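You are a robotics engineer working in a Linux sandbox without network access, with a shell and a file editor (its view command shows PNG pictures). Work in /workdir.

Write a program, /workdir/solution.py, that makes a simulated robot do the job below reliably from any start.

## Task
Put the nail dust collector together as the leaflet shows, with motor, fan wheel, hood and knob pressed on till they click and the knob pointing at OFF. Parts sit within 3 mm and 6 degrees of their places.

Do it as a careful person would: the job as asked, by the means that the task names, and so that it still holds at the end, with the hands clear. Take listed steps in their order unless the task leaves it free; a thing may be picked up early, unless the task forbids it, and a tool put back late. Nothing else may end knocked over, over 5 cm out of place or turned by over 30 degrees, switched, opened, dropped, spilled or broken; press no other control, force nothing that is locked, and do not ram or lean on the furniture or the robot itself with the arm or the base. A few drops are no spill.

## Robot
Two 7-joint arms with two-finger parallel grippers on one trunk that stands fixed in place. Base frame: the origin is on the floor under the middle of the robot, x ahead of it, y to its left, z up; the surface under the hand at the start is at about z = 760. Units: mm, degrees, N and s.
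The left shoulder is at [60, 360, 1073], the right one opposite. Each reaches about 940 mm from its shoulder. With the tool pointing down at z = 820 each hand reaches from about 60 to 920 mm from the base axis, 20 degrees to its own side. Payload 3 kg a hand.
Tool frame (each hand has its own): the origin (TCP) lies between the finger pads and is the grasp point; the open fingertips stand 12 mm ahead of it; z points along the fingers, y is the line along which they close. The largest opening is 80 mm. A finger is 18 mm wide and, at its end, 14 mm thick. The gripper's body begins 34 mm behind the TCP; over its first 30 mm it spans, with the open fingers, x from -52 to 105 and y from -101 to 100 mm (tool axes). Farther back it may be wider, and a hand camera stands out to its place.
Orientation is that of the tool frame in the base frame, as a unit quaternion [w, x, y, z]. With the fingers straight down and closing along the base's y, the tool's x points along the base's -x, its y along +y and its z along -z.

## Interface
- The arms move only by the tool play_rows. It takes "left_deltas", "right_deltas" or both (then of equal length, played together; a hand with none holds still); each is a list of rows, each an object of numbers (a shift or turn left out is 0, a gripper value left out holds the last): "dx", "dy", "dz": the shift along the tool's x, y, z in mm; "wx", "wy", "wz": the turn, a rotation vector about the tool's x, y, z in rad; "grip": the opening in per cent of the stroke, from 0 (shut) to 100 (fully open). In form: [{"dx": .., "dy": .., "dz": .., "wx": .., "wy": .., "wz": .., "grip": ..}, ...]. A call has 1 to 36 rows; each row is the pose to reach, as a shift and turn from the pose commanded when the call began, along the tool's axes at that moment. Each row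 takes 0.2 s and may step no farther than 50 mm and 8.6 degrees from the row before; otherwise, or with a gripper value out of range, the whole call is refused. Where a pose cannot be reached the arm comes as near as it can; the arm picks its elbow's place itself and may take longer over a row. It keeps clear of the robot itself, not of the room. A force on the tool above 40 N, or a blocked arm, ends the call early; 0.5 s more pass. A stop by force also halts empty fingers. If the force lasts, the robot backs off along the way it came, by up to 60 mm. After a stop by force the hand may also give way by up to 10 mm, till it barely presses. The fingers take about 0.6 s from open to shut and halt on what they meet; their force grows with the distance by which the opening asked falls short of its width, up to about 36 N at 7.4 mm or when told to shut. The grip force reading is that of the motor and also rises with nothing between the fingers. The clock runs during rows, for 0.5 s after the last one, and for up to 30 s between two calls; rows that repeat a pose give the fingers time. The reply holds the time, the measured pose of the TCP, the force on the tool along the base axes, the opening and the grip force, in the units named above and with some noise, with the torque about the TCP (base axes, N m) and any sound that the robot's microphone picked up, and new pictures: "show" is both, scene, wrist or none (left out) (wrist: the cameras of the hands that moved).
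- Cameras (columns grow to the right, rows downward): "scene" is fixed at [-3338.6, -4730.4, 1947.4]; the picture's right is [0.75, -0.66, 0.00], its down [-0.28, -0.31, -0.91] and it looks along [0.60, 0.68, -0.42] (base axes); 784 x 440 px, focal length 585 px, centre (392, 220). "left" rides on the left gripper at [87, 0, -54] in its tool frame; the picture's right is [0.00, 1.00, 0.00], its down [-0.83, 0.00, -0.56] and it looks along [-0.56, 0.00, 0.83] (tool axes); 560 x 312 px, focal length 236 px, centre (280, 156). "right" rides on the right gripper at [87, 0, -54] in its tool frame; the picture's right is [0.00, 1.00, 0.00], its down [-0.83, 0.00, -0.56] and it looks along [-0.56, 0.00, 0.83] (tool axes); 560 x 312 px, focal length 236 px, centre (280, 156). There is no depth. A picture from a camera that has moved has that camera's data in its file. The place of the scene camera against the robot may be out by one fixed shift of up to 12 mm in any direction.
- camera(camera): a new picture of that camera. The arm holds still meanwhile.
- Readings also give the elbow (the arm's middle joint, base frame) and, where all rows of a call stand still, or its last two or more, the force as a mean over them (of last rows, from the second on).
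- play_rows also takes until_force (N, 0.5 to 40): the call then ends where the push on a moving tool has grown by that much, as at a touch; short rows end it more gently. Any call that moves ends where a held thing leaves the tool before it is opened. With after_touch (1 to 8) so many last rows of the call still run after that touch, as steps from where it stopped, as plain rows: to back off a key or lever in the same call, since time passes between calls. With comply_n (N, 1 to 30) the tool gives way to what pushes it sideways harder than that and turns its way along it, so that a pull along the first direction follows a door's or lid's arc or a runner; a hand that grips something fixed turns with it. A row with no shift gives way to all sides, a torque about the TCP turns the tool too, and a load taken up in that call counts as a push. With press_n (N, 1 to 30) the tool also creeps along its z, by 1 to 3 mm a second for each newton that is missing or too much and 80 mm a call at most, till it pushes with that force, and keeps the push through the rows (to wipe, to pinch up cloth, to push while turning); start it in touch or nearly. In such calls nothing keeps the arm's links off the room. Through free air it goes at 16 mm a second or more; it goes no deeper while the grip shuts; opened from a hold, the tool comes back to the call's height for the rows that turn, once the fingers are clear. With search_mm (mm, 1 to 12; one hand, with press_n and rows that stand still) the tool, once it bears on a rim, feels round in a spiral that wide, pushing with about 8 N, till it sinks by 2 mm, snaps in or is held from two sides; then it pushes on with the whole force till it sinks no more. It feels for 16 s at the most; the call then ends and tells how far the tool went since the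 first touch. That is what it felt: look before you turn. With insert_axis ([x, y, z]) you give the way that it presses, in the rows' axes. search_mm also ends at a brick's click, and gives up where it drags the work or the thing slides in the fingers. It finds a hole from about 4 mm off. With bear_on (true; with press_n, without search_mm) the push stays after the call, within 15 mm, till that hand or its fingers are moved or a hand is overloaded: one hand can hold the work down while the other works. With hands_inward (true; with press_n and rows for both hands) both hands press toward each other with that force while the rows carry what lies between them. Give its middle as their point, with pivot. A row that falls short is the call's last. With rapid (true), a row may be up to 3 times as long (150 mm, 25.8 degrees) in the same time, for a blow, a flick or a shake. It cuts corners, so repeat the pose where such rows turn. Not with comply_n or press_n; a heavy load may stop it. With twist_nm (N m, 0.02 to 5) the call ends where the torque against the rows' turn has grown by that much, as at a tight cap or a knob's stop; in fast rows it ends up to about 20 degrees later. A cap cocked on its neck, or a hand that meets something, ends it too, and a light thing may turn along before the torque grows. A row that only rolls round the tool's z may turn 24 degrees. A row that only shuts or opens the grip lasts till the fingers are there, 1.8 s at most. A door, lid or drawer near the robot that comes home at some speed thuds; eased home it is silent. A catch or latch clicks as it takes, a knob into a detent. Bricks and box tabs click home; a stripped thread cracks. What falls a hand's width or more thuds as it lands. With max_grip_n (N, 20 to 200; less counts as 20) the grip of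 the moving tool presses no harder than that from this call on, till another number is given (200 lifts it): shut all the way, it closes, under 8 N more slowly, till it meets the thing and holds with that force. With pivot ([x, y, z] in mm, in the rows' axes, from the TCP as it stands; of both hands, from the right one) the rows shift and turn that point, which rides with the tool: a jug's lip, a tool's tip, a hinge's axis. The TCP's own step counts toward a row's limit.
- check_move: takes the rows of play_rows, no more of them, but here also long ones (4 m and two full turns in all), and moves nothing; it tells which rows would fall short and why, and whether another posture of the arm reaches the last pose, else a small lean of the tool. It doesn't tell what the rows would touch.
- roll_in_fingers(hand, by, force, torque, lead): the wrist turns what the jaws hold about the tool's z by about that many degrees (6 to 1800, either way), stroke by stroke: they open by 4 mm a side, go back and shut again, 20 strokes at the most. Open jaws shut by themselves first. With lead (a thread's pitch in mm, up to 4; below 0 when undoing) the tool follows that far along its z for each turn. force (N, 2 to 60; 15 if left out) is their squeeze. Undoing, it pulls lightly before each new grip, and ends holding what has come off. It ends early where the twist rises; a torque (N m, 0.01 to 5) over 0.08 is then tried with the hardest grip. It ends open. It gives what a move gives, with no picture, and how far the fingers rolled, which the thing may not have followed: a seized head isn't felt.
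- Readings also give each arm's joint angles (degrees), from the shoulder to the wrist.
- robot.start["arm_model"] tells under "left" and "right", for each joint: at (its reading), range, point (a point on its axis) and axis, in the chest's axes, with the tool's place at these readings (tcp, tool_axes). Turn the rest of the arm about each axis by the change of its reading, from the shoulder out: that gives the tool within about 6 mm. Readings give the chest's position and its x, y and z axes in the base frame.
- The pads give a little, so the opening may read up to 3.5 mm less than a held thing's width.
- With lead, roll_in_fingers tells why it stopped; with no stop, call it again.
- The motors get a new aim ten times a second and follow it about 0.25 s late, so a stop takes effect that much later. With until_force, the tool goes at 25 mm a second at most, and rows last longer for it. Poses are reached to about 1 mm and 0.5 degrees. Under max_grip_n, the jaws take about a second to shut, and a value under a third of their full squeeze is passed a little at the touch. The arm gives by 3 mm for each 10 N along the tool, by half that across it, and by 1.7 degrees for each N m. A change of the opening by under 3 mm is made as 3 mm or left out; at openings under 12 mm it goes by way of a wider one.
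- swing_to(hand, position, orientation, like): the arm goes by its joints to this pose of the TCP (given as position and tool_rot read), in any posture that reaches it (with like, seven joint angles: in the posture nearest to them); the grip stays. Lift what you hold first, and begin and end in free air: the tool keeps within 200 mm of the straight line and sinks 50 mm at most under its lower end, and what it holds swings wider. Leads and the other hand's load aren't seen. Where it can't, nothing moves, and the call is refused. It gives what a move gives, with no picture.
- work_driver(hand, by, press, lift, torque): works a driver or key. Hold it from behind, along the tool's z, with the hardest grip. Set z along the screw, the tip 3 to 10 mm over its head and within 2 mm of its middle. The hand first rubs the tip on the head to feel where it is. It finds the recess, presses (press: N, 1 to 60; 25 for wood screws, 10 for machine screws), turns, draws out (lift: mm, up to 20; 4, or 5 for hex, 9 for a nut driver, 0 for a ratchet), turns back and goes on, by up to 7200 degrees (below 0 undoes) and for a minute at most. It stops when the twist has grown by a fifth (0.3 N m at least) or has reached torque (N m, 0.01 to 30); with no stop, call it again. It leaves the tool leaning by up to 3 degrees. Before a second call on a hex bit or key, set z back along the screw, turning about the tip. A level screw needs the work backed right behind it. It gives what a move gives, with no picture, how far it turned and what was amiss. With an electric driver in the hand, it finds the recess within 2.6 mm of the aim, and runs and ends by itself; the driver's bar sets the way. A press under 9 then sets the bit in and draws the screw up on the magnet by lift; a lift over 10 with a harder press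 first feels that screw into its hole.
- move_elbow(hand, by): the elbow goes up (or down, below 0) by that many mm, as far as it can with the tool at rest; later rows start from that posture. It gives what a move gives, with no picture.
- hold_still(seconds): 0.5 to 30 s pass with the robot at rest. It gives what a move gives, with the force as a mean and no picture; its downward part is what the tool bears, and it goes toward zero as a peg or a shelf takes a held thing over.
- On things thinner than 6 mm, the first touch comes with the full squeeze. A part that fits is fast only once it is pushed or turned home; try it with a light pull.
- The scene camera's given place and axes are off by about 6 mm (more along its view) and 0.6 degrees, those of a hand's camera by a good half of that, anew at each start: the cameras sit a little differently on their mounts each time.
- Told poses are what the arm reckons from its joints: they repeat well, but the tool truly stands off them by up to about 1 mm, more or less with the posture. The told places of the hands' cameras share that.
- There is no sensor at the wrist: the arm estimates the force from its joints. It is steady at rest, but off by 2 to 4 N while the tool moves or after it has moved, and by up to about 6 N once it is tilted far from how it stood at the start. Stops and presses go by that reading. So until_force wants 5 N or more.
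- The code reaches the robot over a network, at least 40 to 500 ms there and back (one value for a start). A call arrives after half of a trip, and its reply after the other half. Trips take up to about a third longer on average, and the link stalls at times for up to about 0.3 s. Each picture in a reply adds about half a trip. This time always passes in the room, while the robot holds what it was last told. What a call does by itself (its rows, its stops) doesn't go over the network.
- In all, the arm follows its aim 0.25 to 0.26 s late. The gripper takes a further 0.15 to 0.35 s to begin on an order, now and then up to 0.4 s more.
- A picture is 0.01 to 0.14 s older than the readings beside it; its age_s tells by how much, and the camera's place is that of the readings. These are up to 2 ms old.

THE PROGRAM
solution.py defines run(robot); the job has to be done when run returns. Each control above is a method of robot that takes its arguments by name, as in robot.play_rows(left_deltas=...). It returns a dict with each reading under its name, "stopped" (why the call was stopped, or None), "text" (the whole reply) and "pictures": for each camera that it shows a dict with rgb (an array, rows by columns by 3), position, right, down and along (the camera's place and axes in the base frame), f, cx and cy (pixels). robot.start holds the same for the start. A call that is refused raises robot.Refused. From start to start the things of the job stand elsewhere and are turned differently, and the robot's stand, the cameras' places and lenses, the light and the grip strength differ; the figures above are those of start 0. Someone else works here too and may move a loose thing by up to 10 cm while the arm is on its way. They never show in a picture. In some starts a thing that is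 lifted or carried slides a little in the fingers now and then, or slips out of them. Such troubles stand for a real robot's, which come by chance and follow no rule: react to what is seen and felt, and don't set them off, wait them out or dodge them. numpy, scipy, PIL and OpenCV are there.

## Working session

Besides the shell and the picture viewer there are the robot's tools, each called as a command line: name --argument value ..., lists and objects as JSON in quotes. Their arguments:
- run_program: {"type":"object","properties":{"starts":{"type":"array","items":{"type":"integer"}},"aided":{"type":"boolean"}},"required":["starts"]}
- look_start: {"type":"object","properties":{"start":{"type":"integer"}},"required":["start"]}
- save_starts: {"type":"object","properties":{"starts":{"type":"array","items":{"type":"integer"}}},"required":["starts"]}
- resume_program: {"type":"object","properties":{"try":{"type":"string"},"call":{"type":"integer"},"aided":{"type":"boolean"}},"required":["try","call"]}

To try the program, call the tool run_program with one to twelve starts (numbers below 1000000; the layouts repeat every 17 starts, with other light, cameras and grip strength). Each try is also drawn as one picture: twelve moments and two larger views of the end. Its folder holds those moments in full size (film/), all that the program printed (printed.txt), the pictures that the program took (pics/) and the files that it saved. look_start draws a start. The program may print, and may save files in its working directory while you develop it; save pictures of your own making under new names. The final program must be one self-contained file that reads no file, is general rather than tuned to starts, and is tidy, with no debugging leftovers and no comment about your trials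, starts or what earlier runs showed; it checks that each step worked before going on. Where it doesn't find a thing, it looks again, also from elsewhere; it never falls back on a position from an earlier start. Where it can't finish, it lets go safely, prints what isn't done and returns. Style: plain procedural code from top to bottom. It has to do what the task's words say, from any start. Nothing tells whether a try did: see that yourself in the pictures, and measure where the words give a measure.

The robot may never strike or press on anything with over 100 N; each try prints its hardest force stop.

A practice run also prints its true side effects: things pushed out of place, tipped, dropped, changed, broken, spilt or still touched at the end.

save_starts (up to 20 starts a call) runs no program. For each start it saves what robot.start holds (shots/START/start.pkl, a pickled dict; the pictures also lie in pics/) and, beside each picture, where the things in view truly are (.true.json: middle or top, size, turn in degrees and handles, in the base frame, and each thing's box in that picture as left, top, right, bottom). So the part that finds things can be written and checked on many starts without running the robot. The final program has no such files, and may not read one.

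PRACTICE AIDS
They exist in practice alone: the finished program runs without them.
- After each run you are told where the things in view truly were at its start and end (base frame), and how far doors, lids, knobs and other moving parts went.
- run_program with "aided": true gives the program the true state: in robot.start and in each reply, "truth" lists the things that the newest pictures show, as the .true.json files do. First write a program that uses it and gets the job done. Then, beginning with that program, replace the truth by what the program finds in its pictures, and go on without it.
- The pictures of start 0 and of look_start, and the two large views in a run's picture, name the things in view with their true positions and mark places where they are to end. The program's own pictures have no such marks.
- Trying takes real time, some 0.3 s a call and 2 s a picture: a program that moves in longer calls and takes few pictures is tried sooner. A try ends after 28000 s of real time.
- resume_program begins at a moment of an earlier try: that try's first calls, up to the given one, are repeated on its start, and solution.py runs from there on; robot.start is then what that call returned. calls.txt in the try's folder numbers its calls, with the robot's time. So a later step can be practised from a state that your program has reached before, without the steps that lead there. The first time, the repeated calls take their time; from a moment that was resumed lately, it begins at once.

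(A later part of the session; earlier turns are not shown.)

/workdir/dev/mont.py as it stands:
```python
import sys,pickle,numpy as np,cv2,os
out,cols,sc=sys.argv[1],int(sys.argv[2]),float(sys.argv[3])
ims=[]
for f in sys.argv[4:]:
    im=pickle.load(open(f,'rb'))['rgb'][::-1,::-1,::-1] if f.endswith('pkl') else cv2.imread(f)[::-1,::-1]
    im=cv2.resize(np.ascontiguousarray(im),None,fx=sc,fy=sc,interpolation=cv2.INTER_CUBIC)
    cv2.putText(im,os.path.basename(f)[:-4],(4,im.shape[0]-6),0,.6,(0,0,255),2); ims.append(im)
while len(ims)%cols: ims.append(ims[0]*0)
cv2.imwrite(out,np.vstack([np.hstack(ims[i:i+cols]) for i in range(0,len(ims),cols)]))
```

run_program --starts '[6]' --aided true

```text
start 6: the program ran to its end; ended at 81 s after 65 calls; force stops 0; side effects: none; picture: runs/004_start6/film.png
truly, at the start (base frame, mm): dust collector housing middle [668.0, 15.0, 801.0], turned -93.0 degrees; fan guard middle [714.0, 369.0, 784.0], turned 92.0 degrees; filter cassette middle [534.0, -345.0, 780.0], turned -96.0 degrees; filter cassette middle [634.0, -351.0, 780.0], turned -9.0 degrees; fan motor middle [626.0, 191.0, 786.0], turned 13.0 degrees; fan wheel middle [708.0, 201.0, 780.0], turned -95.0 degrees; grille hood middle [689.0, -215.0, 787.0], turned -86.0 degrees; speed knob middle [626.0, 249.0, 778.0], turned 90.0 degrees; teal parts board middle [675.0, 282.0, 770.0], turned -95.0 degrees; blue parts board middle [606.0, -257.0, 766.0], turned -99.0 degrees; practice nail middle [847.0, 144.0, 774.0], turned -99.0 degrees; practice nail middle [857.0, 229.0, 774.0], turned -93.0 degrees; gel brush middle [768.0, -93.0, 768.0], turned -99.0 degrees; cotton pad middle [779.0, -379.0, 767.0], its own corners [[746.0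, -352.0, 766.0], [751.0, -402.0, 766.0], [812.0, -405.0, 766.0], [807.0, -355.0, 766.0]], 100% lying open; gel brush middle [802.0, -97.0, 768.0], turned -96.0 degrees; cotton pad middle [787.0, -310.0, 767.0], its own corners [[759.0, -279.0, 766.0], [755.0, -328.0, 766.0], [814.0, -342.0, 766.0], [819.0, -292.0, 766.0]], 100% lying open
truly, at the end (base frame, mm): dust collector housing middle [668.0, 15.0, 801.0], turned -93.0 degrees; fan guard middle [714.0, 369.0, 784.0], turned 92.0 degrees; filter cassette middle [534.0, -345.0, 780.0], turned -96.0 degrees; filter cassette middle [634.0, -351.0, 780.0], turned -9.0 degrees; fan motor middle [626.0, 191.0, 786.0], turned 13.0 degrees; fan wheel middle [708.0, 201.0, 780.0], turned -95.0 degrees; grille hood middle [689.0, -215.0, 787.0], turned -86.0 degrees; speed knob middle [626.0, 249.0, 778.0], turned 90.0 degrees; blue parts board middle [606.0, -257.0, 766.0], turned -99.0 degrees; cotton pad middle [779.0, -379.0, 767.0], its own corners [[746.0, -352.0, 766.0], [751.0, -402.0, 766.0], [812.0, -405.0, 766.0], [807.0, -355.0, 766.0]], 100% lying open; cotton pad middle [787.0, -310.0, 767.0], its own corners [[759.0, -279.0, 766.0], [755.0, -328.0, 766.0], [814.0, -342.0, 766.0], [819.0, -292.0, 766.0]], 100% lying open; instrument tray middle [767.0, -526.0, 778.0], turned -97.0 degrees; acetone dispenser middle [905.0, -382.0, 803.0], turned -97.0 degrees; teal parts board middle [675.0, 282.0, 770.0], turned -95.0 degrees; gel brush middle [768.0, -93.0, 768.0], turned -99.0 degrees; top coat pot middle [889.0, -178.0, 772.0], turned -97.0 degrees
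truly, parts that move: pink curing lamp ten second button slides from 0 (shut) to 3 (open) mm: -0 at the start, -0 to -0 on the way, -0 at the end; pink curing lamp thirty second button slides from 0 (shut) to 3 (open) mm: -0 at the start, -0 to -0 on the way, -0 at the end
46 F [1.6, -0.8, -1.1] w 80.0 None [37.9, 84.0, -70.4, 25.3, 76.0, 111.9, 15.0]
move left [701.1 220.  886.6] err [-0.3 -0.2 -0.3] 0.21 F [1.8, -1.5, -0.1] w 80.0 None [40.0, 78.7, -74.4, 51.6, 65.6, 118.4, -10.6]
move left [639.9 220.  833.5] err [-0.1  0.  -0.4] 0.26 F [2.2, -0.7, 0.7] w 80.0 None [80.0, 79.6, -80.1, 110.8, 83.7, 77.2, -29.1]
move left [721.9 200.  833.5] err [0.5 0.5 0.1] 0.43 F [-0.1, -0.4, -0.3] w 80.0 None [66.6, 82.0, -79.1, 90.0, 81.8, 79.5, -21.6]
move left [557.2 220.  859.3] err [-0.5  1.1 -0.1] 0.54 F [0.9, -1.1, -1.3] w 80.0 None [108.2, 80.5, -78.0, 140.9, 113.7, 50.6, -42.2]
move left [645.2 369.  863.3] err [-0.5 -0.9 -0.4] 0.43 F [0.7, -3.2, -0.3] w 80.0 None [79.7, 79.7, -79.5, 129.7, 115.2, 57.4, -60.1]
move left [716.6 369.  854. ] err [ 0.7 -0.1 -0.7] 0.47 F [1.1, -0.9, -0.7] w 80.0 None [56.8, 80.8, -81.5, 96.7, 81.7, 80.8, -38.2]
move left [755.3 369.  850.6] err [-5.6  2.1  0.7] 4.35 F [0.5, 0.6, -1.3] w 80.0 None [18.0, 84.6, -73.0, 32.8, 65.8, 114.4, -14.4]
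move left [714.  360.4 870.6] err [ 0.5 -0.2  0. ] 0.41 F [2.0, -0.1, 0.7] w 80.0 None [58.7, 81.3, -84.2, 97.7, 82.4, 83.2, 51.6]
move left [660.  211.4 866.6] err [ 0.5 -0.1 -0.4] 0.16 F [1.6, -1.0, -0.6] w 80.0 None [78.1, 81.2, -84.6, 106.1, 82.9, 82.5, 63.1]
move left [ 600  300 1060] err [ 0.9 -0.1 -0.4] 0.23 F [2.1, -1.5, -1.1] w 80.0 None [83.9, 64.1, -103.0, 115.1, 61.1, 89.7, -34.2]
move right [ 730.3 -215.   866.6] err [-3.4 -2.2  5. ] 0.93 F [2.6, 0.8, -1.6] w 80.0 None [8.4, 73.6, 6.4, 27.4, 0.1, 111.7, 11.9]
move right [ 680.4 -215.   876.6] err [-0.6 -0.4  0.1] 0.47 F [2.0, -0.4, 0.1] w 80.0 None [9.9, 29.5, 3.4, 107.4, -1.9, 43.6, 14.5]
move right [ 605.4 -215.   881. ] err [-0.4 -0.2 -0.1] 0.33 F [0.8, -0.9, 0.3] w 80.0 None [40.1, 19.1, -28.6, 139.5, -29.0, -4.5, 44.4]
move right [ 689.  -223.6  876.6] err [ 0.4 -0.2  0. ] 0.47 F [1.1, -0.4, -0.6] w 80.0 None [-18.1, 35.8, 33.5, 104.6, -26.3, 47.9, -61.4]
move right [ 689.  -293.8  885.3] err [ 0.2 -0.4 -0.4] 0.29 F [0.1, 0.0, -0.5] w 80.0 None [-43.4, 40.6, 48.6, 109.6, -6.3, 42.1, -88.0]
move right [ 590.  -358.6  866.6] err [-0.5  0.6  0.2] 0.4 F [1.7, -0.2, -0.1] w 80.0 None [-38.6, 20.3, 37.6, 131.1, -21.9, 34.2, -74.3]
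move right [ 631.3 -350.   856.6] err [ 0.5  0.8 -0.8] 0.34 F [2.0, 0.4, -0.1] w 80.0 None [-14.2, 42.3, 18.8, 89.1, -10.4, 85.2, 8.1]
move right [ 642.2 -351.   841.8] err [-0.4 -0.1  0.2] 0.26 F [2.3, -0.4, -0.7] w 80.0 None [-17.9, 27.2, 18.5, 119.9, -14.6, 35.2, 10.7]
```

```bash
cd /workdir; head -16 runs/004_start6/printed.txt; python3 dev/mont.py out/a.png 2 1.6 runs/004_start6/h{0,3,10,11,12,13}.pkl;python3 dev/mont.py out/b.png 2 1.6 runs/004_start6/t{1,2,3,4,5,7}.pkl;python3 dev/mont.py out/c.png 2 1.6 runs/004_start6/b{0,2,3,4,5,7}.pkl
```

```text
move left [709.1  15.  926.6] err [-19.2  23.5  25.3] 6.93 F [1.4, -0.6, -0.8] w 80.0 None [21.1, 65.7, 7.7, 30.2, 4.8, 108.7, 26.3]
move left [642.5  15.  931.4] err [ 0.1  0.6 -0.8] 0.26 F [1.6, -0.9, 0.2] w 80.0 None [23.9, 31.0, 7.9, 96.0, -5.3, 53.5, 33.8]
move left [650.   -3.  931.4] err [-0.1 -1.   1.4] 0.38 F [0.3, -0.8, -1.2] w 80.0 None [31.2, 33.3, 0.6, 91.6, 0.0, 54.9, 76.9]
move left [668.  -10.5 931.4] err [-0.6 -0.2 -0.8] 0.44 F [1.2, -2.2, -0.3] w 80.0 None [37.0, 37.2, -7.2, 85.8, 5.2, 57.4, 118.1]
move left [686.   -3.  931.4] err [-6.2 -3.3  0. ] 15.58 F [0.6, -1.9, -0.4] w 80.0 None [77.5, 88.3, -96.5, 78.1, 89.5, 96.4, 118.7]
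move left [666.3  13.3 953. ] err [-0.   0.9  0.3] 0.08 F [1.2, -1.0, -1.3] w 80.0 None [73.0, 74.5, -86.1, 78.8, 83.7, 100.9, 40.8]
move left [650.   33.  931.4] err [ 0.1 -0.1 -0.7] 0.03 F [0.5, -0.8, -1.2] w 80.0 None [84.6, 78.1, -88.1, 91.5, 78.1, 87.8, -51.6]
move left [668.   40.5 931.4] err [-0.5 -0.3  0.4] 0.4 F [1.0, -0.5, -0.4] w 80.0 None [81.0, 76.6, -86.2, 88.0, 76.2, 86.9, -96.2]
move left [686.   33.  931.4] err [ 0.5  0.4 -0.2] 0.37 F [1.1, -1.7, -1.0] w 80.0 None [77.0, 75.1, -83.4, 82.7, 74.6, 85.5, -139.2]
move left [693.5  15.  931.4] err [-0.2  0.3  1.1] 0.2 F [1.7, -0.8, -0.6] w 80.0 None [74.6, 73.4, -80.4, 77.9, 71.7, 84.6, -180.9]
move left [668.   20.3 878.5] err [-0.2  0.3 -1. ] 0.31 F [1.2, -0.7, 0.2] w 80.0 None [80.1, 84.1, -85.0, 81.0, 73.4, 86.0, -89.6]
move left [650.  -90.3 862.9] err [ 0.   0.3 -0.8] 0.51 F [1.4, -0.1, -1.4] w 80.0 None [75.8, 82.9, -78.9, 62.1, 68.4, 86.3, -74.4]
move left [685.3 -55.  862.9] err [ 0.1  0.1 -0.1] 0.38 F [1.4, -1.7, 0.6] w 80.0 None [62.8, 81.4, -75.8, 53.4, 76.7, 93.8, 11.5]
move left [682.7  35.  878.5] err [-0.6 -1.1  0.7] 0.36 F [0.6, 0.6, -0.6] w 80.0 None [69.8, 79.2, -80.6, 74.0, 76.8, 94.1, -2.6]
move left [709.4  35.  856.6] err [-9.2  0.4  7.9] 8.46 F [1.6, -0.8, -1.1] w 80.0 None [37.9, 84.0, -70.4, 25.3, 76.0, 111.9, 15.0]
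move left [701.1 220.  886.6] err [-0.3 -0.2 -0.3] 0.21 F [1.8, -1.5, -0.1] w 80.0 None [40.0, 78.7, -74.4, 51.6, 65.6, 118.4, -10.6]
```

View /workdir/out/a.png

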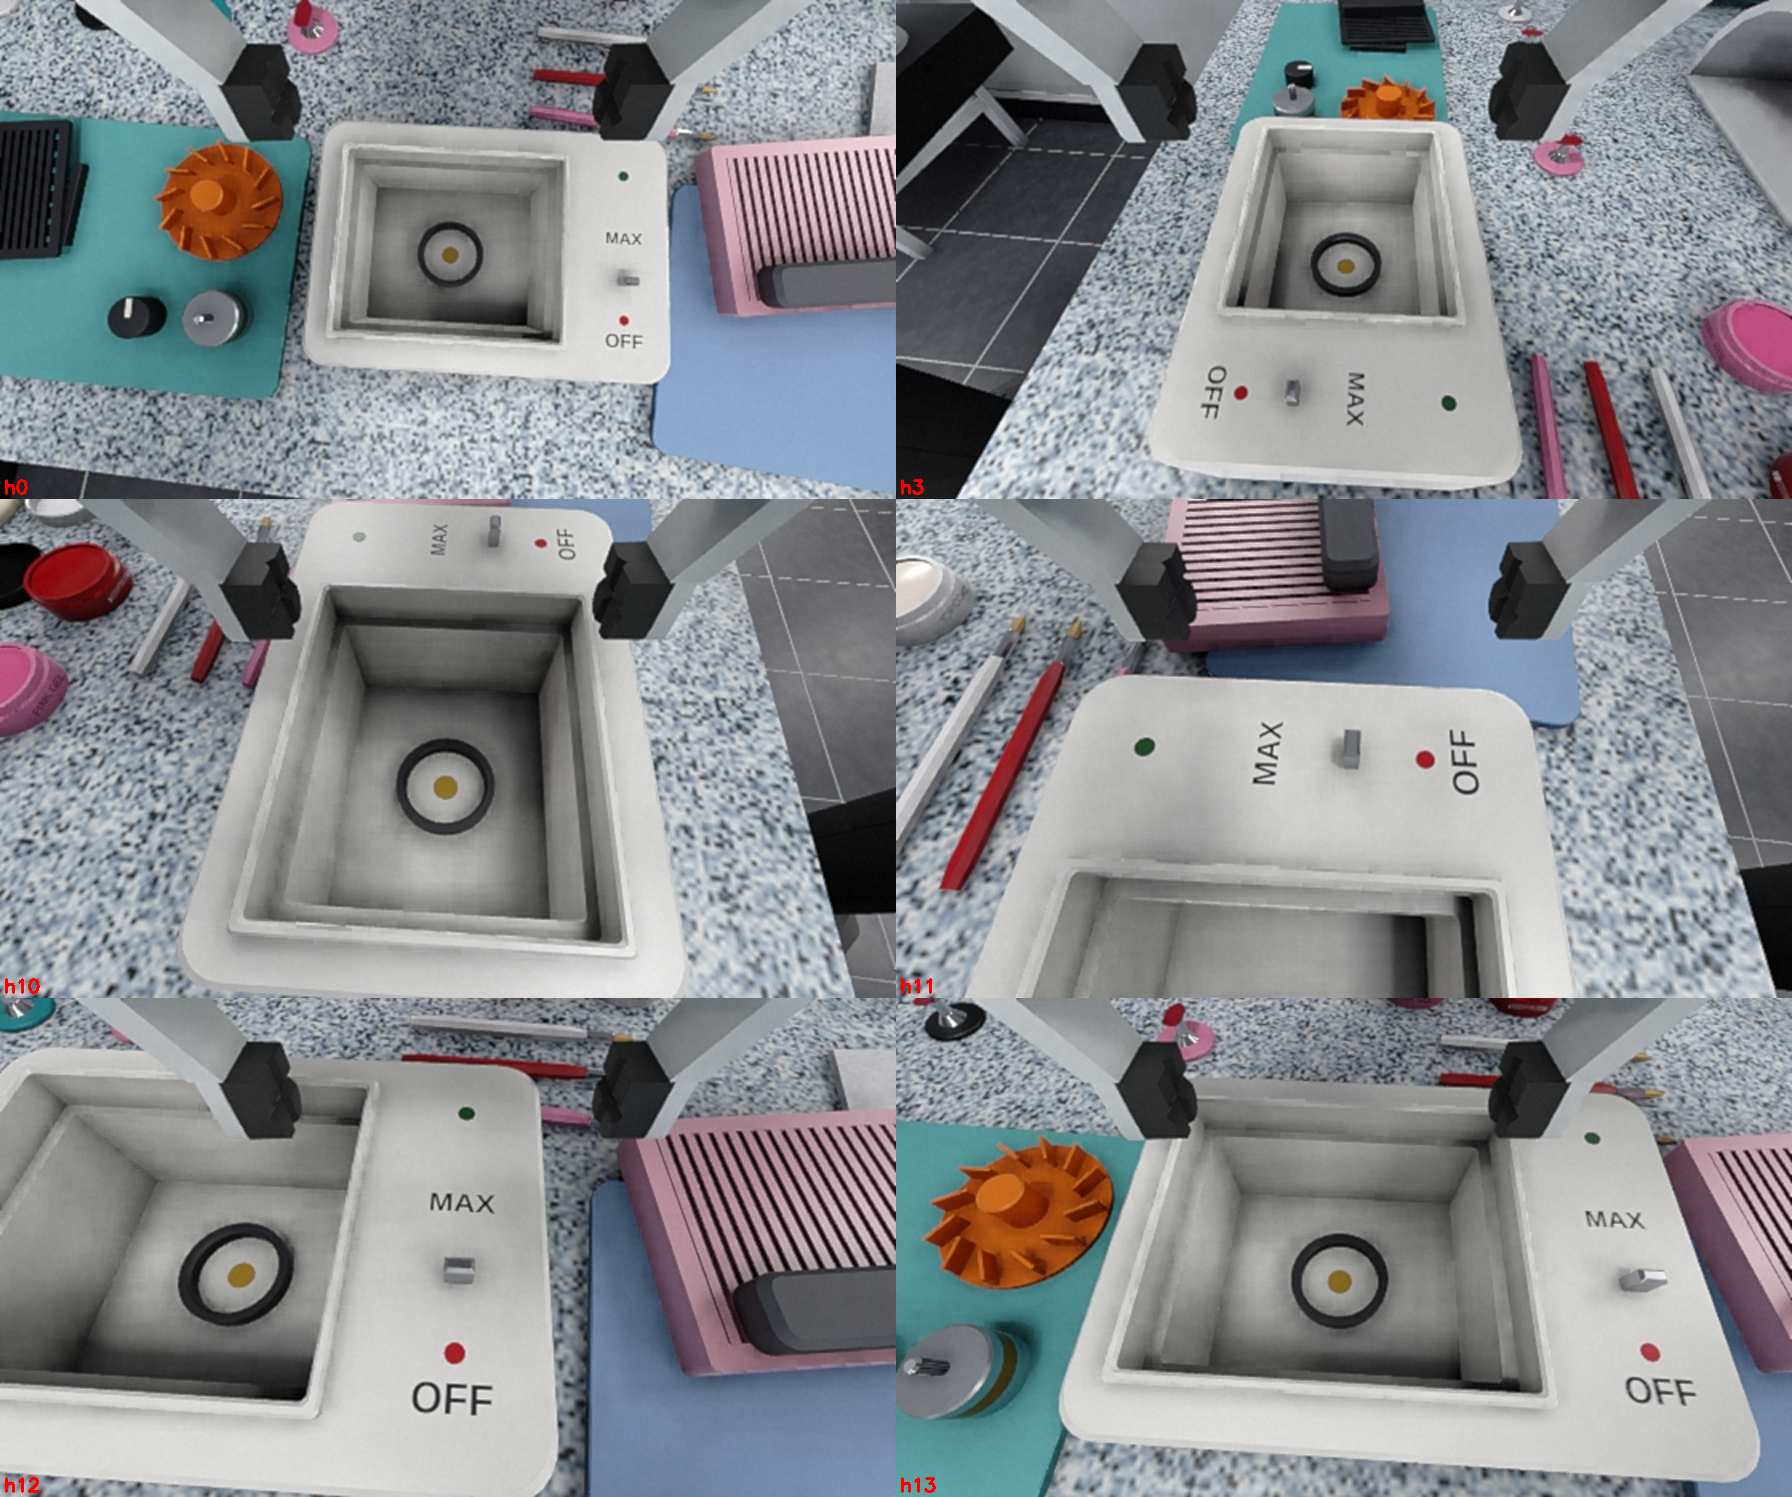

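View /workdir/out/b.png

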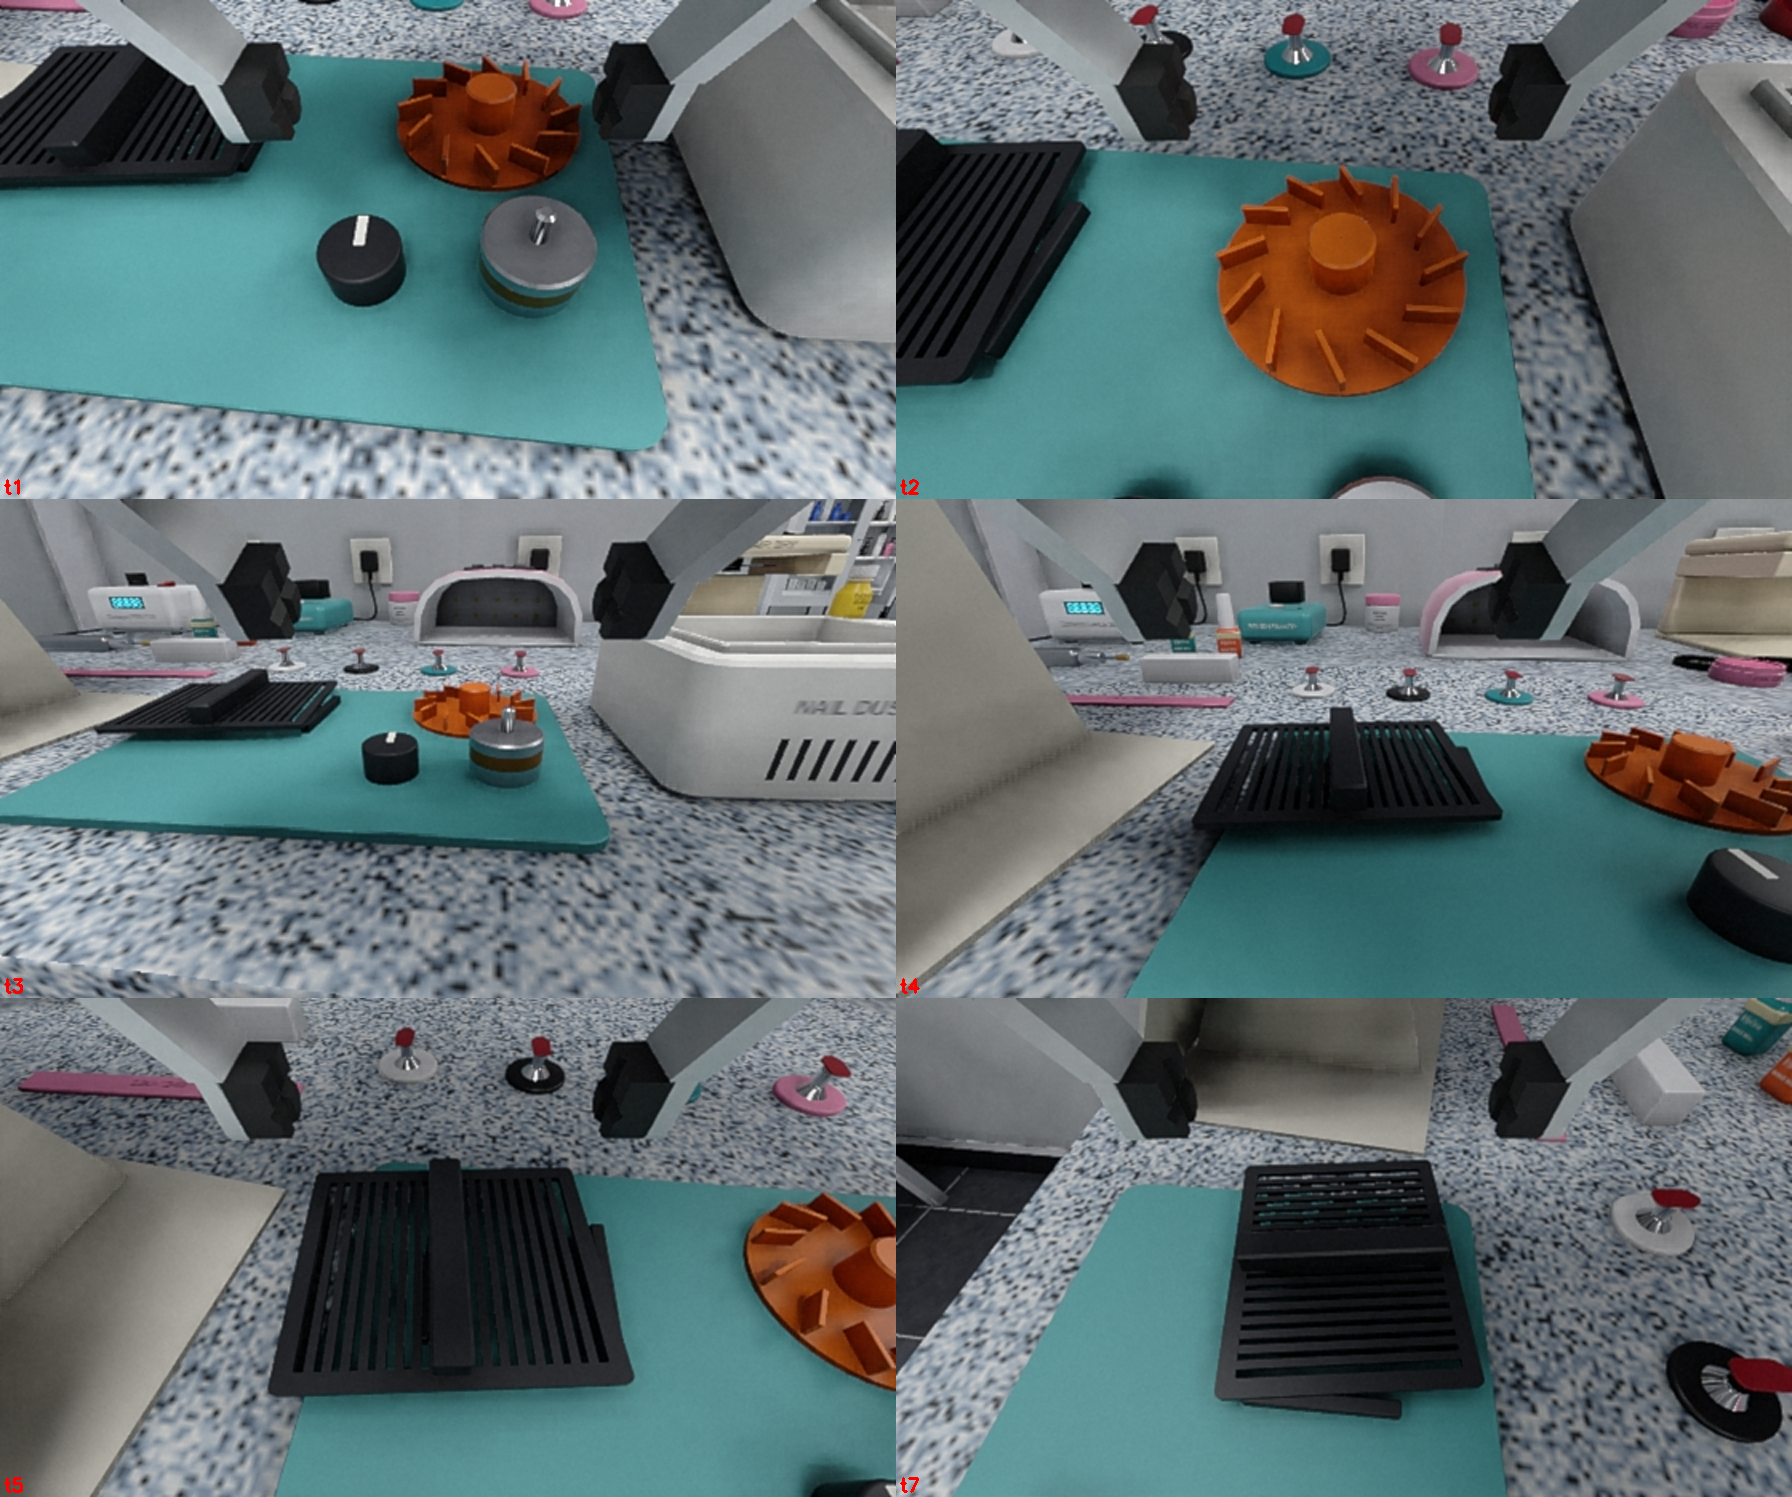

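View /workdir/out/c.png

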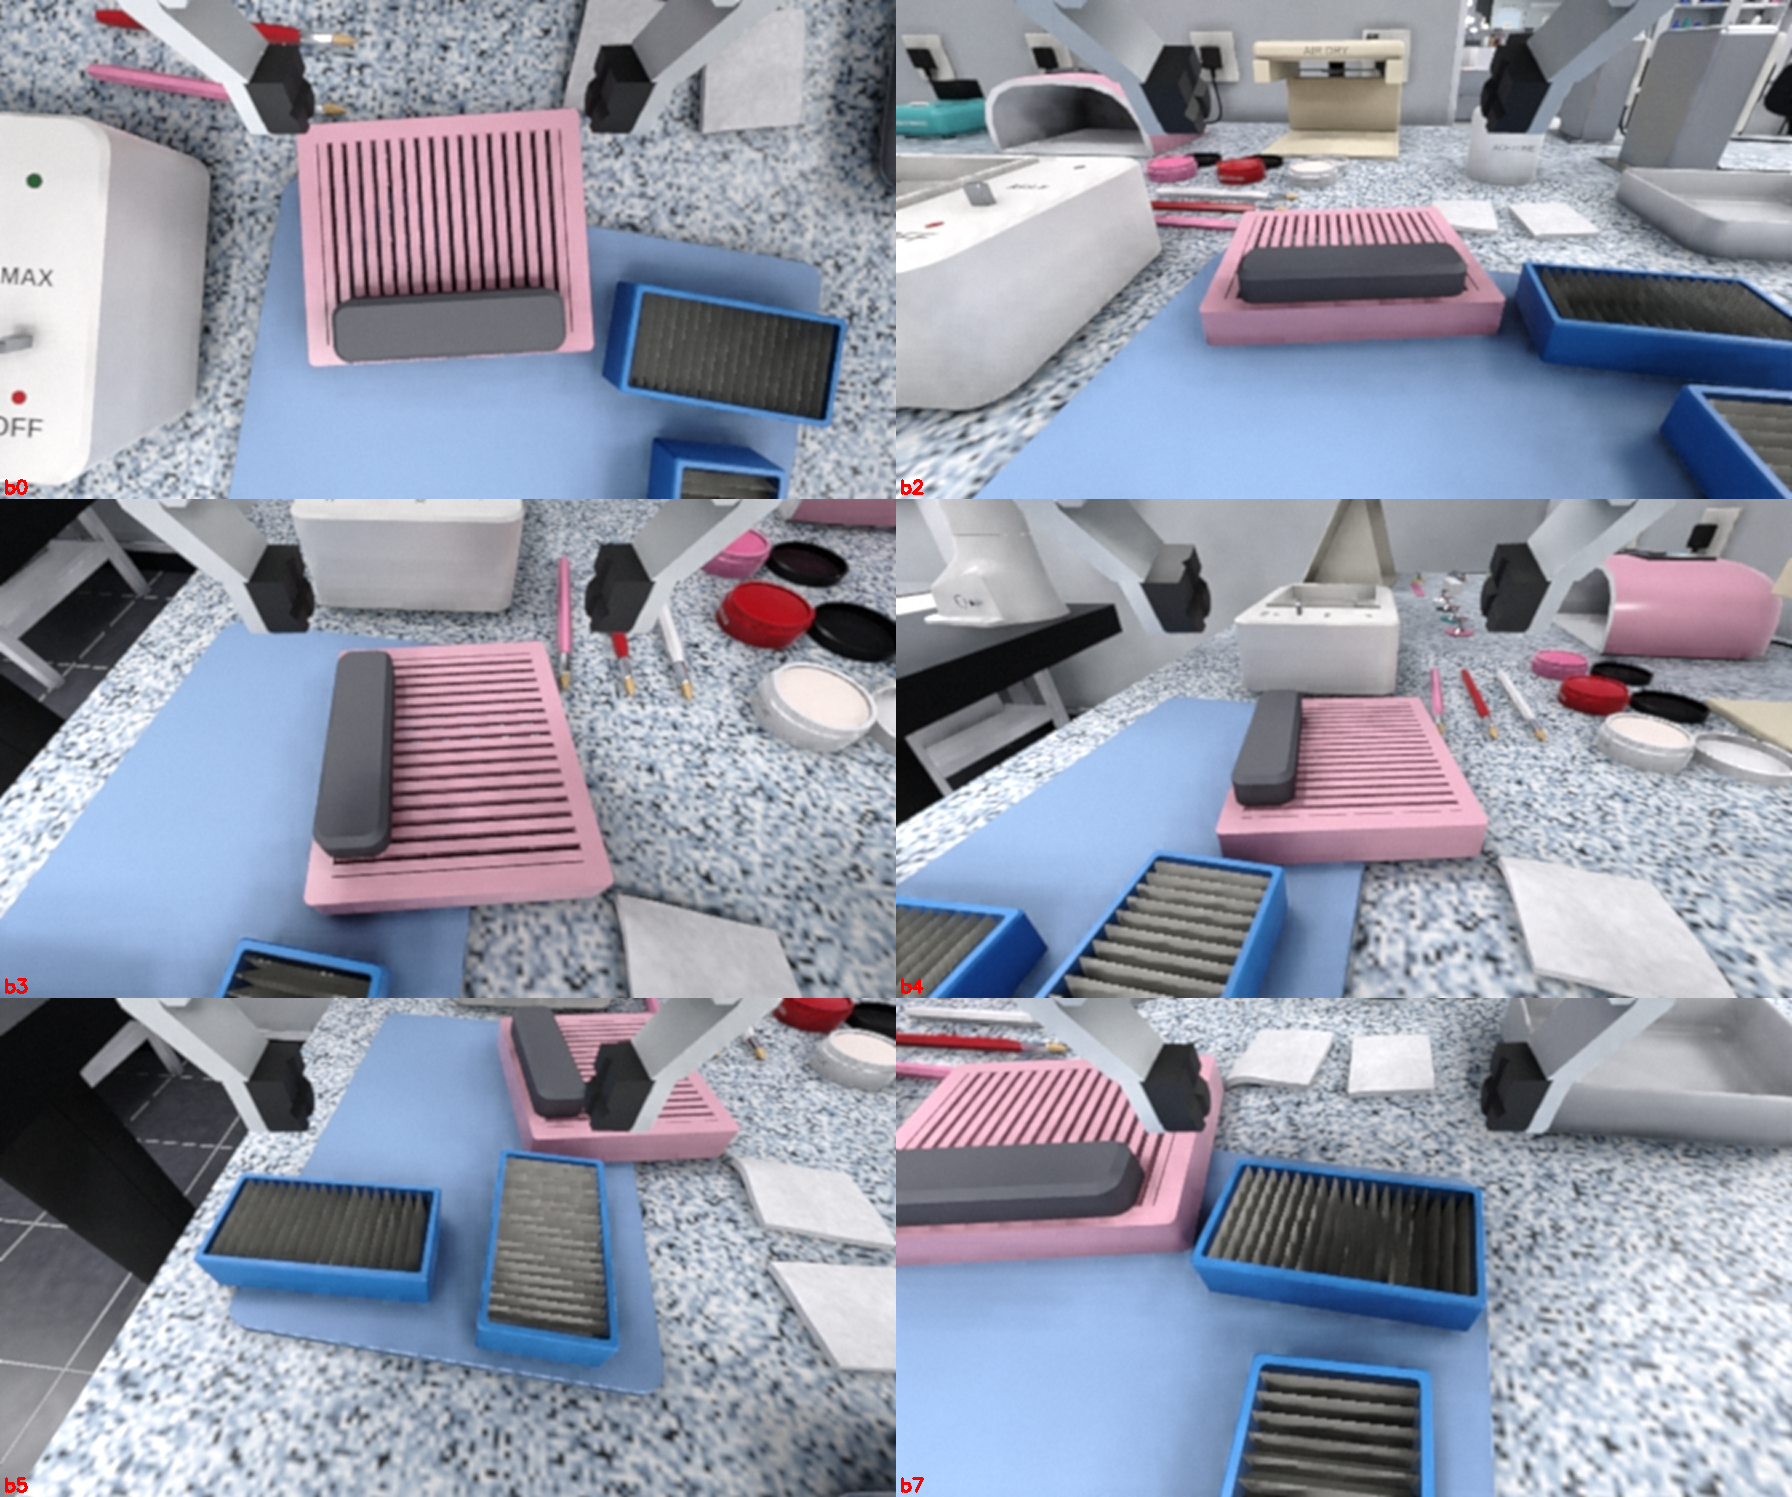

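```bash
cd /workdir; cat > dev/ba.py <<'E'
import numpy as np,cv2,pickle,glob,sys,time
from scipy.spatial.transform import Rotation as Rot
from scipy.optimize import least_squares
def camof(p,c,d=None):
    R=np.c_[p['right'],p['down'],p['along']]
    u,_,vt=np.linalg.svd(R); R=u@vt
    P=p['position']+R@c[:3]; R=R@Rot.from_rotvec(np.radians(c[3:6])).as_matrix()
    if d is not None: P=P+d[:3]; R=Rot.from_rotvec(np.radians(d[3:])).as_matrix()@R
    return P,R,p['f']*(1+c[6]/100),p['cx']-.5+c[7],p['cy']-.5+c[8],c[9]/100,c[10]/100
def proj(C,X):
    P,R,f,cx,cy,k,k2=C; q=(X-P)@R; z=np.maximum(q[...,2],1); x=q[...,0]/z; y=q[...,1]/z
    r2=np.minimum(x*x+y*y,3); s=1+k*r2+k2*r2*r2
    return np.stack([cx+f*x*s,cy+f*y*s],-1)
def rays(C,uv):
    P,R,f,cx,cy,k,k2=C; xd=(uv[...,0]-cx)/f; yd=(uv[...,1]-cy)/f; x,y=xd,yd
    for _ in range(6):
        r2=x*x+y*y; s=1+k*r2+k2*r2*r2; x=xd/s;y=yd/s
    return np.stack([x,y,np.ones_like(x)],-1)@R.T
def back(C,uv,z):
    r=rays(C,uv); return C[0]+r*((z-C[0][2])/r[...,2])[...,None]
def ortho(p,C,z,x0,y0,nx,ny,res):
    X=np.stack(np.broadcast_arrays(x0+res*np.arange(nx)[None],y0+res*np.arange(ny)[:,None],z),-1)
    uv=proj(C,X).astype(np.float32)
    im=cv2.remap(p['rgb'],uv[...,0],uv[...,1],cv2.INTER_CUBIC)
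    m=cv2.remap(p['mask'],uv[...,0],uv[...,1],cv2.INTER_NEAREST)
    m[np.linalg.norm(X-C[0],axis=-1)>(C[0][2]-z)*2.0]=0
    return im,m
def granite(p):
    g=cv2.cvtColor(p['rgb'],cv2.COLOR_RGB2GRAY).astype(np.float32)
    e=cv2.cornerMinEigenVal(g/ (cv2.blur(g,(15,15))+20),7)
    m=(e>np.percentile(e,90)*.15).astype(np.uint8)
    m=cv2.morphologyEx(m,cv2.MORPH_CLOSE,np.ones((5,5)));m=cv2.erode(m,np.ones((7,7)))
    m[215:]=0
    return m
def matches(ps,c,z,res=1.0,rad=8):
    P=np.array([p['position'] for p in ps]); x0,y0=P[:,:2].min(0)-300; nx,ny=((P[:,:2].max(0)+300-[x0,y0])/res).astype(int)
    Cs=[camof(p,c) for p in ps]; O=[ortho(p,C,z,x0,y0,nx,ny,res) for p,C in zip(ps,Cs)]
    G=[cv2.GaussianBlur(cv2.cvtColor(o[0],cv2.COLOR_RGB2GRAY).astype(np.float32),(0,0),1) for o in O]
    h=12; M=[cv2.erode(o[1],np.ones((2*h+1,2*h+1)),borderValue=0) for o in O]
    out=[]
    for i in range(len(ps)):
        for j in range(i):
            m=(M[i]&M[j])[24:-24:16,24:-24:16]; a=[];b=[]
            pts=np.argwhere(m)*16+24
            if len(pts)>60: pts=pts[np.random.default_rng(0).choice(len(pts),60,replace=False)]
            for v,u in pts:
                s=cv2.matchTemplate(G[j][v-h-rad:v+h+rad+1,u-h-rad:u+h+rad+1],G[i][v-h:v+h+1,u-h:u+h+1],cv2.TM_CCOEFF_NORMED)
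                _,mx,_,(pu,pv)=cv2.minMaxLoc(s)
                if mx<.75 or not(0<pu<2*rad and 0<pv<2*rad): continue
                g=np.array([s[pv,pu+1]-s[pv,pu-1],s[pv+1,pu]-s[pv-1,pu]])/2
                xy=(s[pv+1,pu+1]+s[pv-1,pu-1]-s[pv+1,pu-1]-s[pv-1,pu+1])/4
                H=np.array([[s[pv,pu+1]+s[pv,pu-1]-2*mx,xy],[xy,s[pv+1,pu]+s[pv-1,pu]-2*mx]])
                if np.linalg.eigvalsh(H).max()>-.03: continue
                d=-np.linalg.solve(H,g)+[pu-rad,pv-rad]
                a.append([x0+u*res,y0+v*res,z]); b.append([x0+(u+d[0])*res,y0+(v+d[1])*res,z])
            if len(a)>3: out.append((i,j,proj(Cs[i],np.array(a)),proj(Cs[j],np.array(b))))
    return out
def solve(ps,ms,c,z,sig,perview=None):
    n=len(ps)
    def f(x):
        D=x[12:].reshape(n,6) if perview else [None]*n
        Cs=[camof(p,x[:11],d) for p,d in zip(ps,D)]
        r=[(proj(Cs[j],back(Cs[i],a,x[11]))-b).ravel()/.3 for i,j,a,b in ms]
        r.append(x[:11]/sig)
        if perview: r.append((D/np.repeat(perview,3)).ravel())
        return np.concatenate(r)
    x0=np.r_[c,z,np.zeros(6*n if perview else 0)]
    s=least_squares(f,x0,loss='soft_l1',max_nfev=15)
    print('n',sum(len(m[2]) for m in ms),'med px',round(np.median(abs(s.fun))*.3*1.48,3),np.round(s.x[:12],2))
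    return s.x
if __name__=='__main__':
  np.set_printoptions(suppress=True,linewidth=200)
  out={}
  for pat in('[ht]*','b*'):
    fs=sorted(glob.glob(f'runs/004_start6/{pat}.pkl'))
    ps=[pickle.load(open(f,'rb')) for f in fs]
    for p in ps:p['mask']=granite(p)
    c=np.zeros(11);z=763
    for it in range(2):
        ms=matches(ps,c,z,rad=11 if it==0 else 4); x=solve(ps,ms,c,z,np.array([3,3,3,.5,.5,.5,2,3,3,3,1])); c,z=x[:11],x[11]
    solve(ps,ms,c*0,z,np.array([3,3,3,.5,.5,.5,2,.001,.001,3,.001]),(.3,.05))
    x=solve(ps,ms,c,z,np.array([3,3,3,.5,.5,.5,2,3,3,3,1]),(.3,.05))
    for f,p,d in zip(fs,ps,x[12:].reshape(-1,6)):
        n=f.split('/')[-1][:-4]; print(n,np.round(d,2)); out[n]=(p['rgb'],camof(p,x[:11],d))
  pickle.dump(out,open('out/cal6.pkl','wb'))
E
time python3 dev/ba.py
```

```text
n 1163 med px 0.221 [  0.37   1.83   2.16  -0.12   0.14  -0.01   0.06  -0.01  -0.15  -0.24   0.08 762.96]
n 1088 med px 0.209 [  0.39   1.86   2.1   -0.13   0.14   0.     0.06  -0.01  -0.1   -0.18   0.03 763.  ]
n 1088 med px 0.201 [  0.08   0.3    0.14  -0.46   0.2   -0.02   0.36  -0.    -0.07   0.11  -0.04 762.96]
n 1088 med px 0.03 [  0.29   1.9    2.2   -0.11   0.16   0.02  -0.02   0.02  -0.05   0.04  -0.03 762.84]
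h0 [ 0.04  0.01  0.01  0.   -0.   -0.  ]
h1 [ 0.04  0.04 -0.21  0.01  0.01  0.02]
h10 [-0.01 -0.   -0.12  0.02  0.02  0.03]
h11 [-0.07  0.02  0.09 -0.    0.01 -0.  ]
h12 [ 0. -0.  0. -0.  0.  0.]
h13 [ 0.  0.  0. -0.  0. -0.]
h14 [ 0. -0.  0.  0.  0. -0.]
h2 [-0.05  0.15  0.03  0.03  0.03  0.  ]
h3 [ 0.09  0.12 -0.15  0.03  0.05 -0.01]
h4 [ 0.07 -0.2   0.05  0.01  0.03 -0.01]
h5 [-0.17  0.    0.32 -0.01  0.02 -0.05]
h6 [-0.   -0.18 -0.06 -0.    0.03 -0.01]
h7 [-0.07 -0.13  0.01  0.01  0.03  0.02]
h8 [-0.01  0.02 -0.15  0.02  0.06 -0.01]
h9 [0.12 0.02 0.12 0.   0.01 0.01]
t0 [ 0.02  0.08 -0.01 -0.    0.   -0.01]
t1 [ 0.  0.  0. -0. -0. -0.]
t2 [-0. -0. -0.  0. -0. -0.]
t3 [ 0.  0. -0. -0.  0. -0.]
t4 [-0.  0. -0.  0.  0. -0.]
t5 [-0.  0.  0.  0. -0. -0.]
t6 [-0.  0.  0.  0. -0.  0.]
t7 [-0.02 -0.06  0.03  0.    0.    0.01]
t8 [0.02 0.07 0.09 0.01 0.   0.  ]
n 32 med px 0.256 [ -1.48  -2.78  -3.14   0.37   0.92  -0.16  -2.39  -0.12  -0.26  -0.07   0.28 762.72]
n 30 med px 0.086 [ -1.95  -3.12  -5.71  -0.13   0.62  -0.03   0.8    0.24   0.46  -1.11   0.15 763.54]
n 30 med px 0.071 [ -0.39  -0.61  -0.28   0.61  -0.16  -0.01  -0.35   0.     0.     0.06   0.   763.58]
n 30 med px 0.032 [ -1.46  -2.35  -3.28   0.11   0.2   -0.09  -0.05  -0.45   0.56   0.21  -0.08 763.51]
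b0 [ 0.08 -0.05  0.    0.   -0.01 -0.01]
b1 [-0.09  0.05 -0.06 -0.    0.01  0.01]
b2 [-0.  0. -0. -0.  0.  0.]
b3 [ 0.08 -0.08  0.04 -0.01 -0.01 -0.01]
b4 [-0.08  0.08 -0.    0.01  0.01  0.01]
b5 [ 0.01  0.    0.02  0.   -0.    0.  ]
b6 [0. 0. 0. 0. 0. 0.]
b7 [0. 0. 0. 0. 0. 0.]
real	0m15.356s
user	0m17.567s
sys	0m1.052s
```

```bash
cd /workdir; cat > dev/meas.py <<'E'
import sys; sys.path.insert(0,'dev')
from ba import *
np.set_printoptions(suppress=True,linewidth=200,precision=2)
V=pickle.load(open('out/cal6.pkl','rb'))
def tri(obs):
    A=np.zeros((3,3));b=np.zeros(3)
    for n,uv in obs:
        C=V[n][1]; r=rays(C,np.array(uv,float)); r/=np.linalg.norm(r); M=np.eye(3)-np.outer(r,r); A+=M;b+=M@C[0]
    X=np.linalg.solve(A,b); return X,[round(float(np.linalg.norm(proj(V[n][1],X)-uv)),2) for n,uv in obs]
def m(u,v): return (559-((u%896+.5)/1.6-.5),311-((v%499+.5)/1.6-.5))
def dot(X,names):
    for it in range(2):
        obs=[]
        for n in names:
            im,C=V[n]; g=np.mgrid[-7:7.01:.25,-7:7.01:.25].transpose(1,2,0); P=X+np.dstack([g,g[...,0]*0]); uv=proj(C,P).astype(np.float32)
            if uv.min()<0 or uv[...,0].max()>559 or uv[...,1].max()>311: continue
            o=cv2.remap(im,uv[...,0],uv[...,1],cv2.INTER_LINEAR).astype(float); s=o.max(2)-o.min(2)
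            if s.max()<35: continue
            k=s>s.max()*.55
            if k[0].any() or k[-1].any() or k[:,0].any() or k[:,-1].any(): continue
            obs.append((n,proj(C,P[k].mean(0)))); rad=np.sqrt(k.sum()/16/np.pi)
        X,e=tri(obs)
    print(X,e,rad); return X
def section(names,fn,A,B,T,out,sc=1):
    # fn(a,b,t)->xyz ; shows where the views agree on an edge
    a,b,t=np.meshgrid(A,B,T,indexing='ij'); X=fn(a,b,t); X2=fn(a,b,t+1e-3); tot=0
    for n in names:
        im,C=V[n]; uv=proj(C,X); d=proj(C,X2)-uv; d/=np.linalg.norm(d,axis=-1,keepdims=True); nr=np.stack([-d[...,1],d[...,0]],-1)
        L=np.log(im.astype(np.float32)+15)
        def s(k):
            q=(uv+nr*k).astype(np.float32).reshape(len(A),-1,2); return cv2.remap(L,q[...,0],q[...,1],cv2.INTER_CUBIC,borderMode=cv2.BORDER_REPLICATE).reshape(X.shape).mean(2)
        v=[s(k) for k in(-1,-.5,0,.5,1)]
        g=np.linalg.norm(v[3]-v[1],axis=-1); g1=np.linalg.norm(v[2]-v[0],axis=-1); g2=np.linalg.norm(v[4]-v[2],axis=-1)
        tot=tot+np.minimum(g/.06,1)*((g>=g1)&(g>=g2))
    tot=cv2.GaussianBlur(tot,(0,0),.8)
    pk=np.argwhere((tot==cv2.dilate(tot,np.ones((9,9))))&(tot>tot.max()*.5))
    print(out,sorted([(round(float(A[i]),1),round(float(B[j]),1),round(float(tot[i,j]),1)) for i,j in pk],key=lambda x:-x[2])[:22])
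    return (255*(tot/tot.max())**1.5).astype(np.uint8).T[::-1]
def frame(c,yaw):
    R=Rot.from_euler('z',yaw,degrees=True).as_matrix(); return lambda x,y,z: np.stack(np.broadcast_arrays(x,y,z),-1)@R.T+c
if __name__=='__main__':
    hs=[f'h{i}' for i in range(15)]
    gold=dot(tri([('h0',m(450,255)),('h3',m(1346,266)),('h10',m(445,788))])[0],hs)
    red=dot(tri([('h0',m(624,321)),('h3',m(1241,393)),('h11',m(1425,760))])[0],hs)
    green=dot(tri([('h0',m(623,176)),('h3',m(1449,403)),('h11',m(1144,747))])[0],hs)
    print(np.degrees(np.arctan2(*(green-red)[1::-1])),np.linalg.norm(green-red))
    yaw=np.degrees(np.arctan2(*(green-red)[1::-1]))-90
    R=Rot.from_euler('z',yaw,degrees=True).as_matrix(); o=np.r_[gold[:2],762.9]
    print((np.array([gold,red,green,[668,15,801]])-o)@R)
    F=frame(o,yaw)
    a=section(hs,lambda a,b,t:F(a,t,b),np.arange(-85,135,.2),np.arange(-2,85,.2),np.linspace(-30,30,9),'xz')
    b=section(hs,lambda a,b,t:F(t,a,b),np.arange(-85,135,.2),np.arange(-2,85,.2),np.linspace(-40,40,9),'yz')
    cv2.imwrite('out/a.png',np.vstack([a,b]))
    section(hs,lambda a,b,t:F(a*np.cos(t),a*np.sin(t),b),np.arange(2,30,.1),np.arange(-2,25,.1),np.linspace(0,6.28,24),'ring')
E
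time python3 dev/meas.py
```

```text
[669.12  36.28 771.1 ] [0.04, 0.07, 0.15, 0.13, 0.04, 0.08, 0.09, 0.01, 0.11, 0.13, 0.08, 0.33, 0.57, 0.29] 5.440847306724618
[626.72 -57.54 829.13] [0.08, 0.09, 0.17, 0.14, 0.08, 0.08, 0.05, 0.06, 0.11, 0.07, 0.02, 0.15, 0.61, 0.71, 0.54] 2.4266711549775604
[707.67 -62.05 829.27] [0.01, 0.32, 0.18, 0.12, 0.03, 0.36, 0.39, 0.53] 2.20774095676764
-3.1882543950231104 81.0774229708738
[[  0.     0.     8.2 ]
 [ 96.03 -37.12  66.23]
 [ 96.03  43.96  66.37]
 [ 21.31   0.06  38.1 ]]
xz [(86.4, 66.2, 9.1), (18.4, 6.8, 8.7), (91.8, 66.4, 8.4), (-5.6, 7.6, 8.2), (94.8, 66.2, 8.2), (98.8, 66.2, 8.0), (-56.0, 54.2, 7.7), (-21.6, 14.6, 7.7), (104.2, 66.4, 7.6), (-54.2, 9.8, 7.5), (5.6, 9.0, 7.5), (-61.0, 68.8, 7.4), (122.2, 64.6, 7.4), (-53.0, 11.4, 7.3), (-16.2, 11.0, 7.1), (16.4, 11.4, 7.1), (21.2, 15.8, 7.1), (124.6, 60.4, 7.1), (-16.8, 9.8, 6.7), (22.2, 8.4, 6.7), (-17.2, 14.4, 6.6), (17.8, 15.0, 6.5)]
yz [(-20.4, 9.2, 9.0), (-18.6, 12.6, 8.7), (18.6, 9.8, 8.6), (53.8, 70.0, 8.2), (-50.8, 54.2, 8.1), (-20.0, 7.2, 7.9), (-15.8, 14.6, 7.9), (-70.2, 64.0, 7.7), (-46.6, 9.0, 7.6), (-20.6, 13.2, 7.4), (46.8, 54.6, 7.4), (132.2, -0.0, 7.4), (-51.0, 69.2, 7.3), (51.0, 68.8, 7.3), (89.2, 64.0, 7.3), (111.2, 0.6, 7.3), (-18.8, 23.6, 7.1), (-5.8, 8.8, 7.1), (22.6, 15.0, 7.0), (70.2, 63.8, 7.0), (88.8, 62.4, 7.0), (127.4, -0.2, 6.9)]
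ring [(5.7, 7.8, 13.5), (5.6, 9.3, 13.0), (18.6, 8.7, 11.6), (20.1, 10.0, 10.7), (22.2, 6.5, 10.6), (21.7, 17.4, 10.3), (19.8, 11.3, 10.2), (22.2, 16.0, 10.2), (18.0, 10.5, 10.1), (19.8, 11.8, 10.0), (22.4, 7.7, 10.0), (19.8, 5.7, 9.7), (22.8, 9.0, 9.7), (22.7, 14.5, 9.6), (23.7, 11.4, 9.2), (21.7, 11.3, 8.5), (24.8, -1.7, 7.2), (19.3, 19.5, 6.8)]
real	0m37.090s
user	0m39.201s
sys	0m5.416s
```

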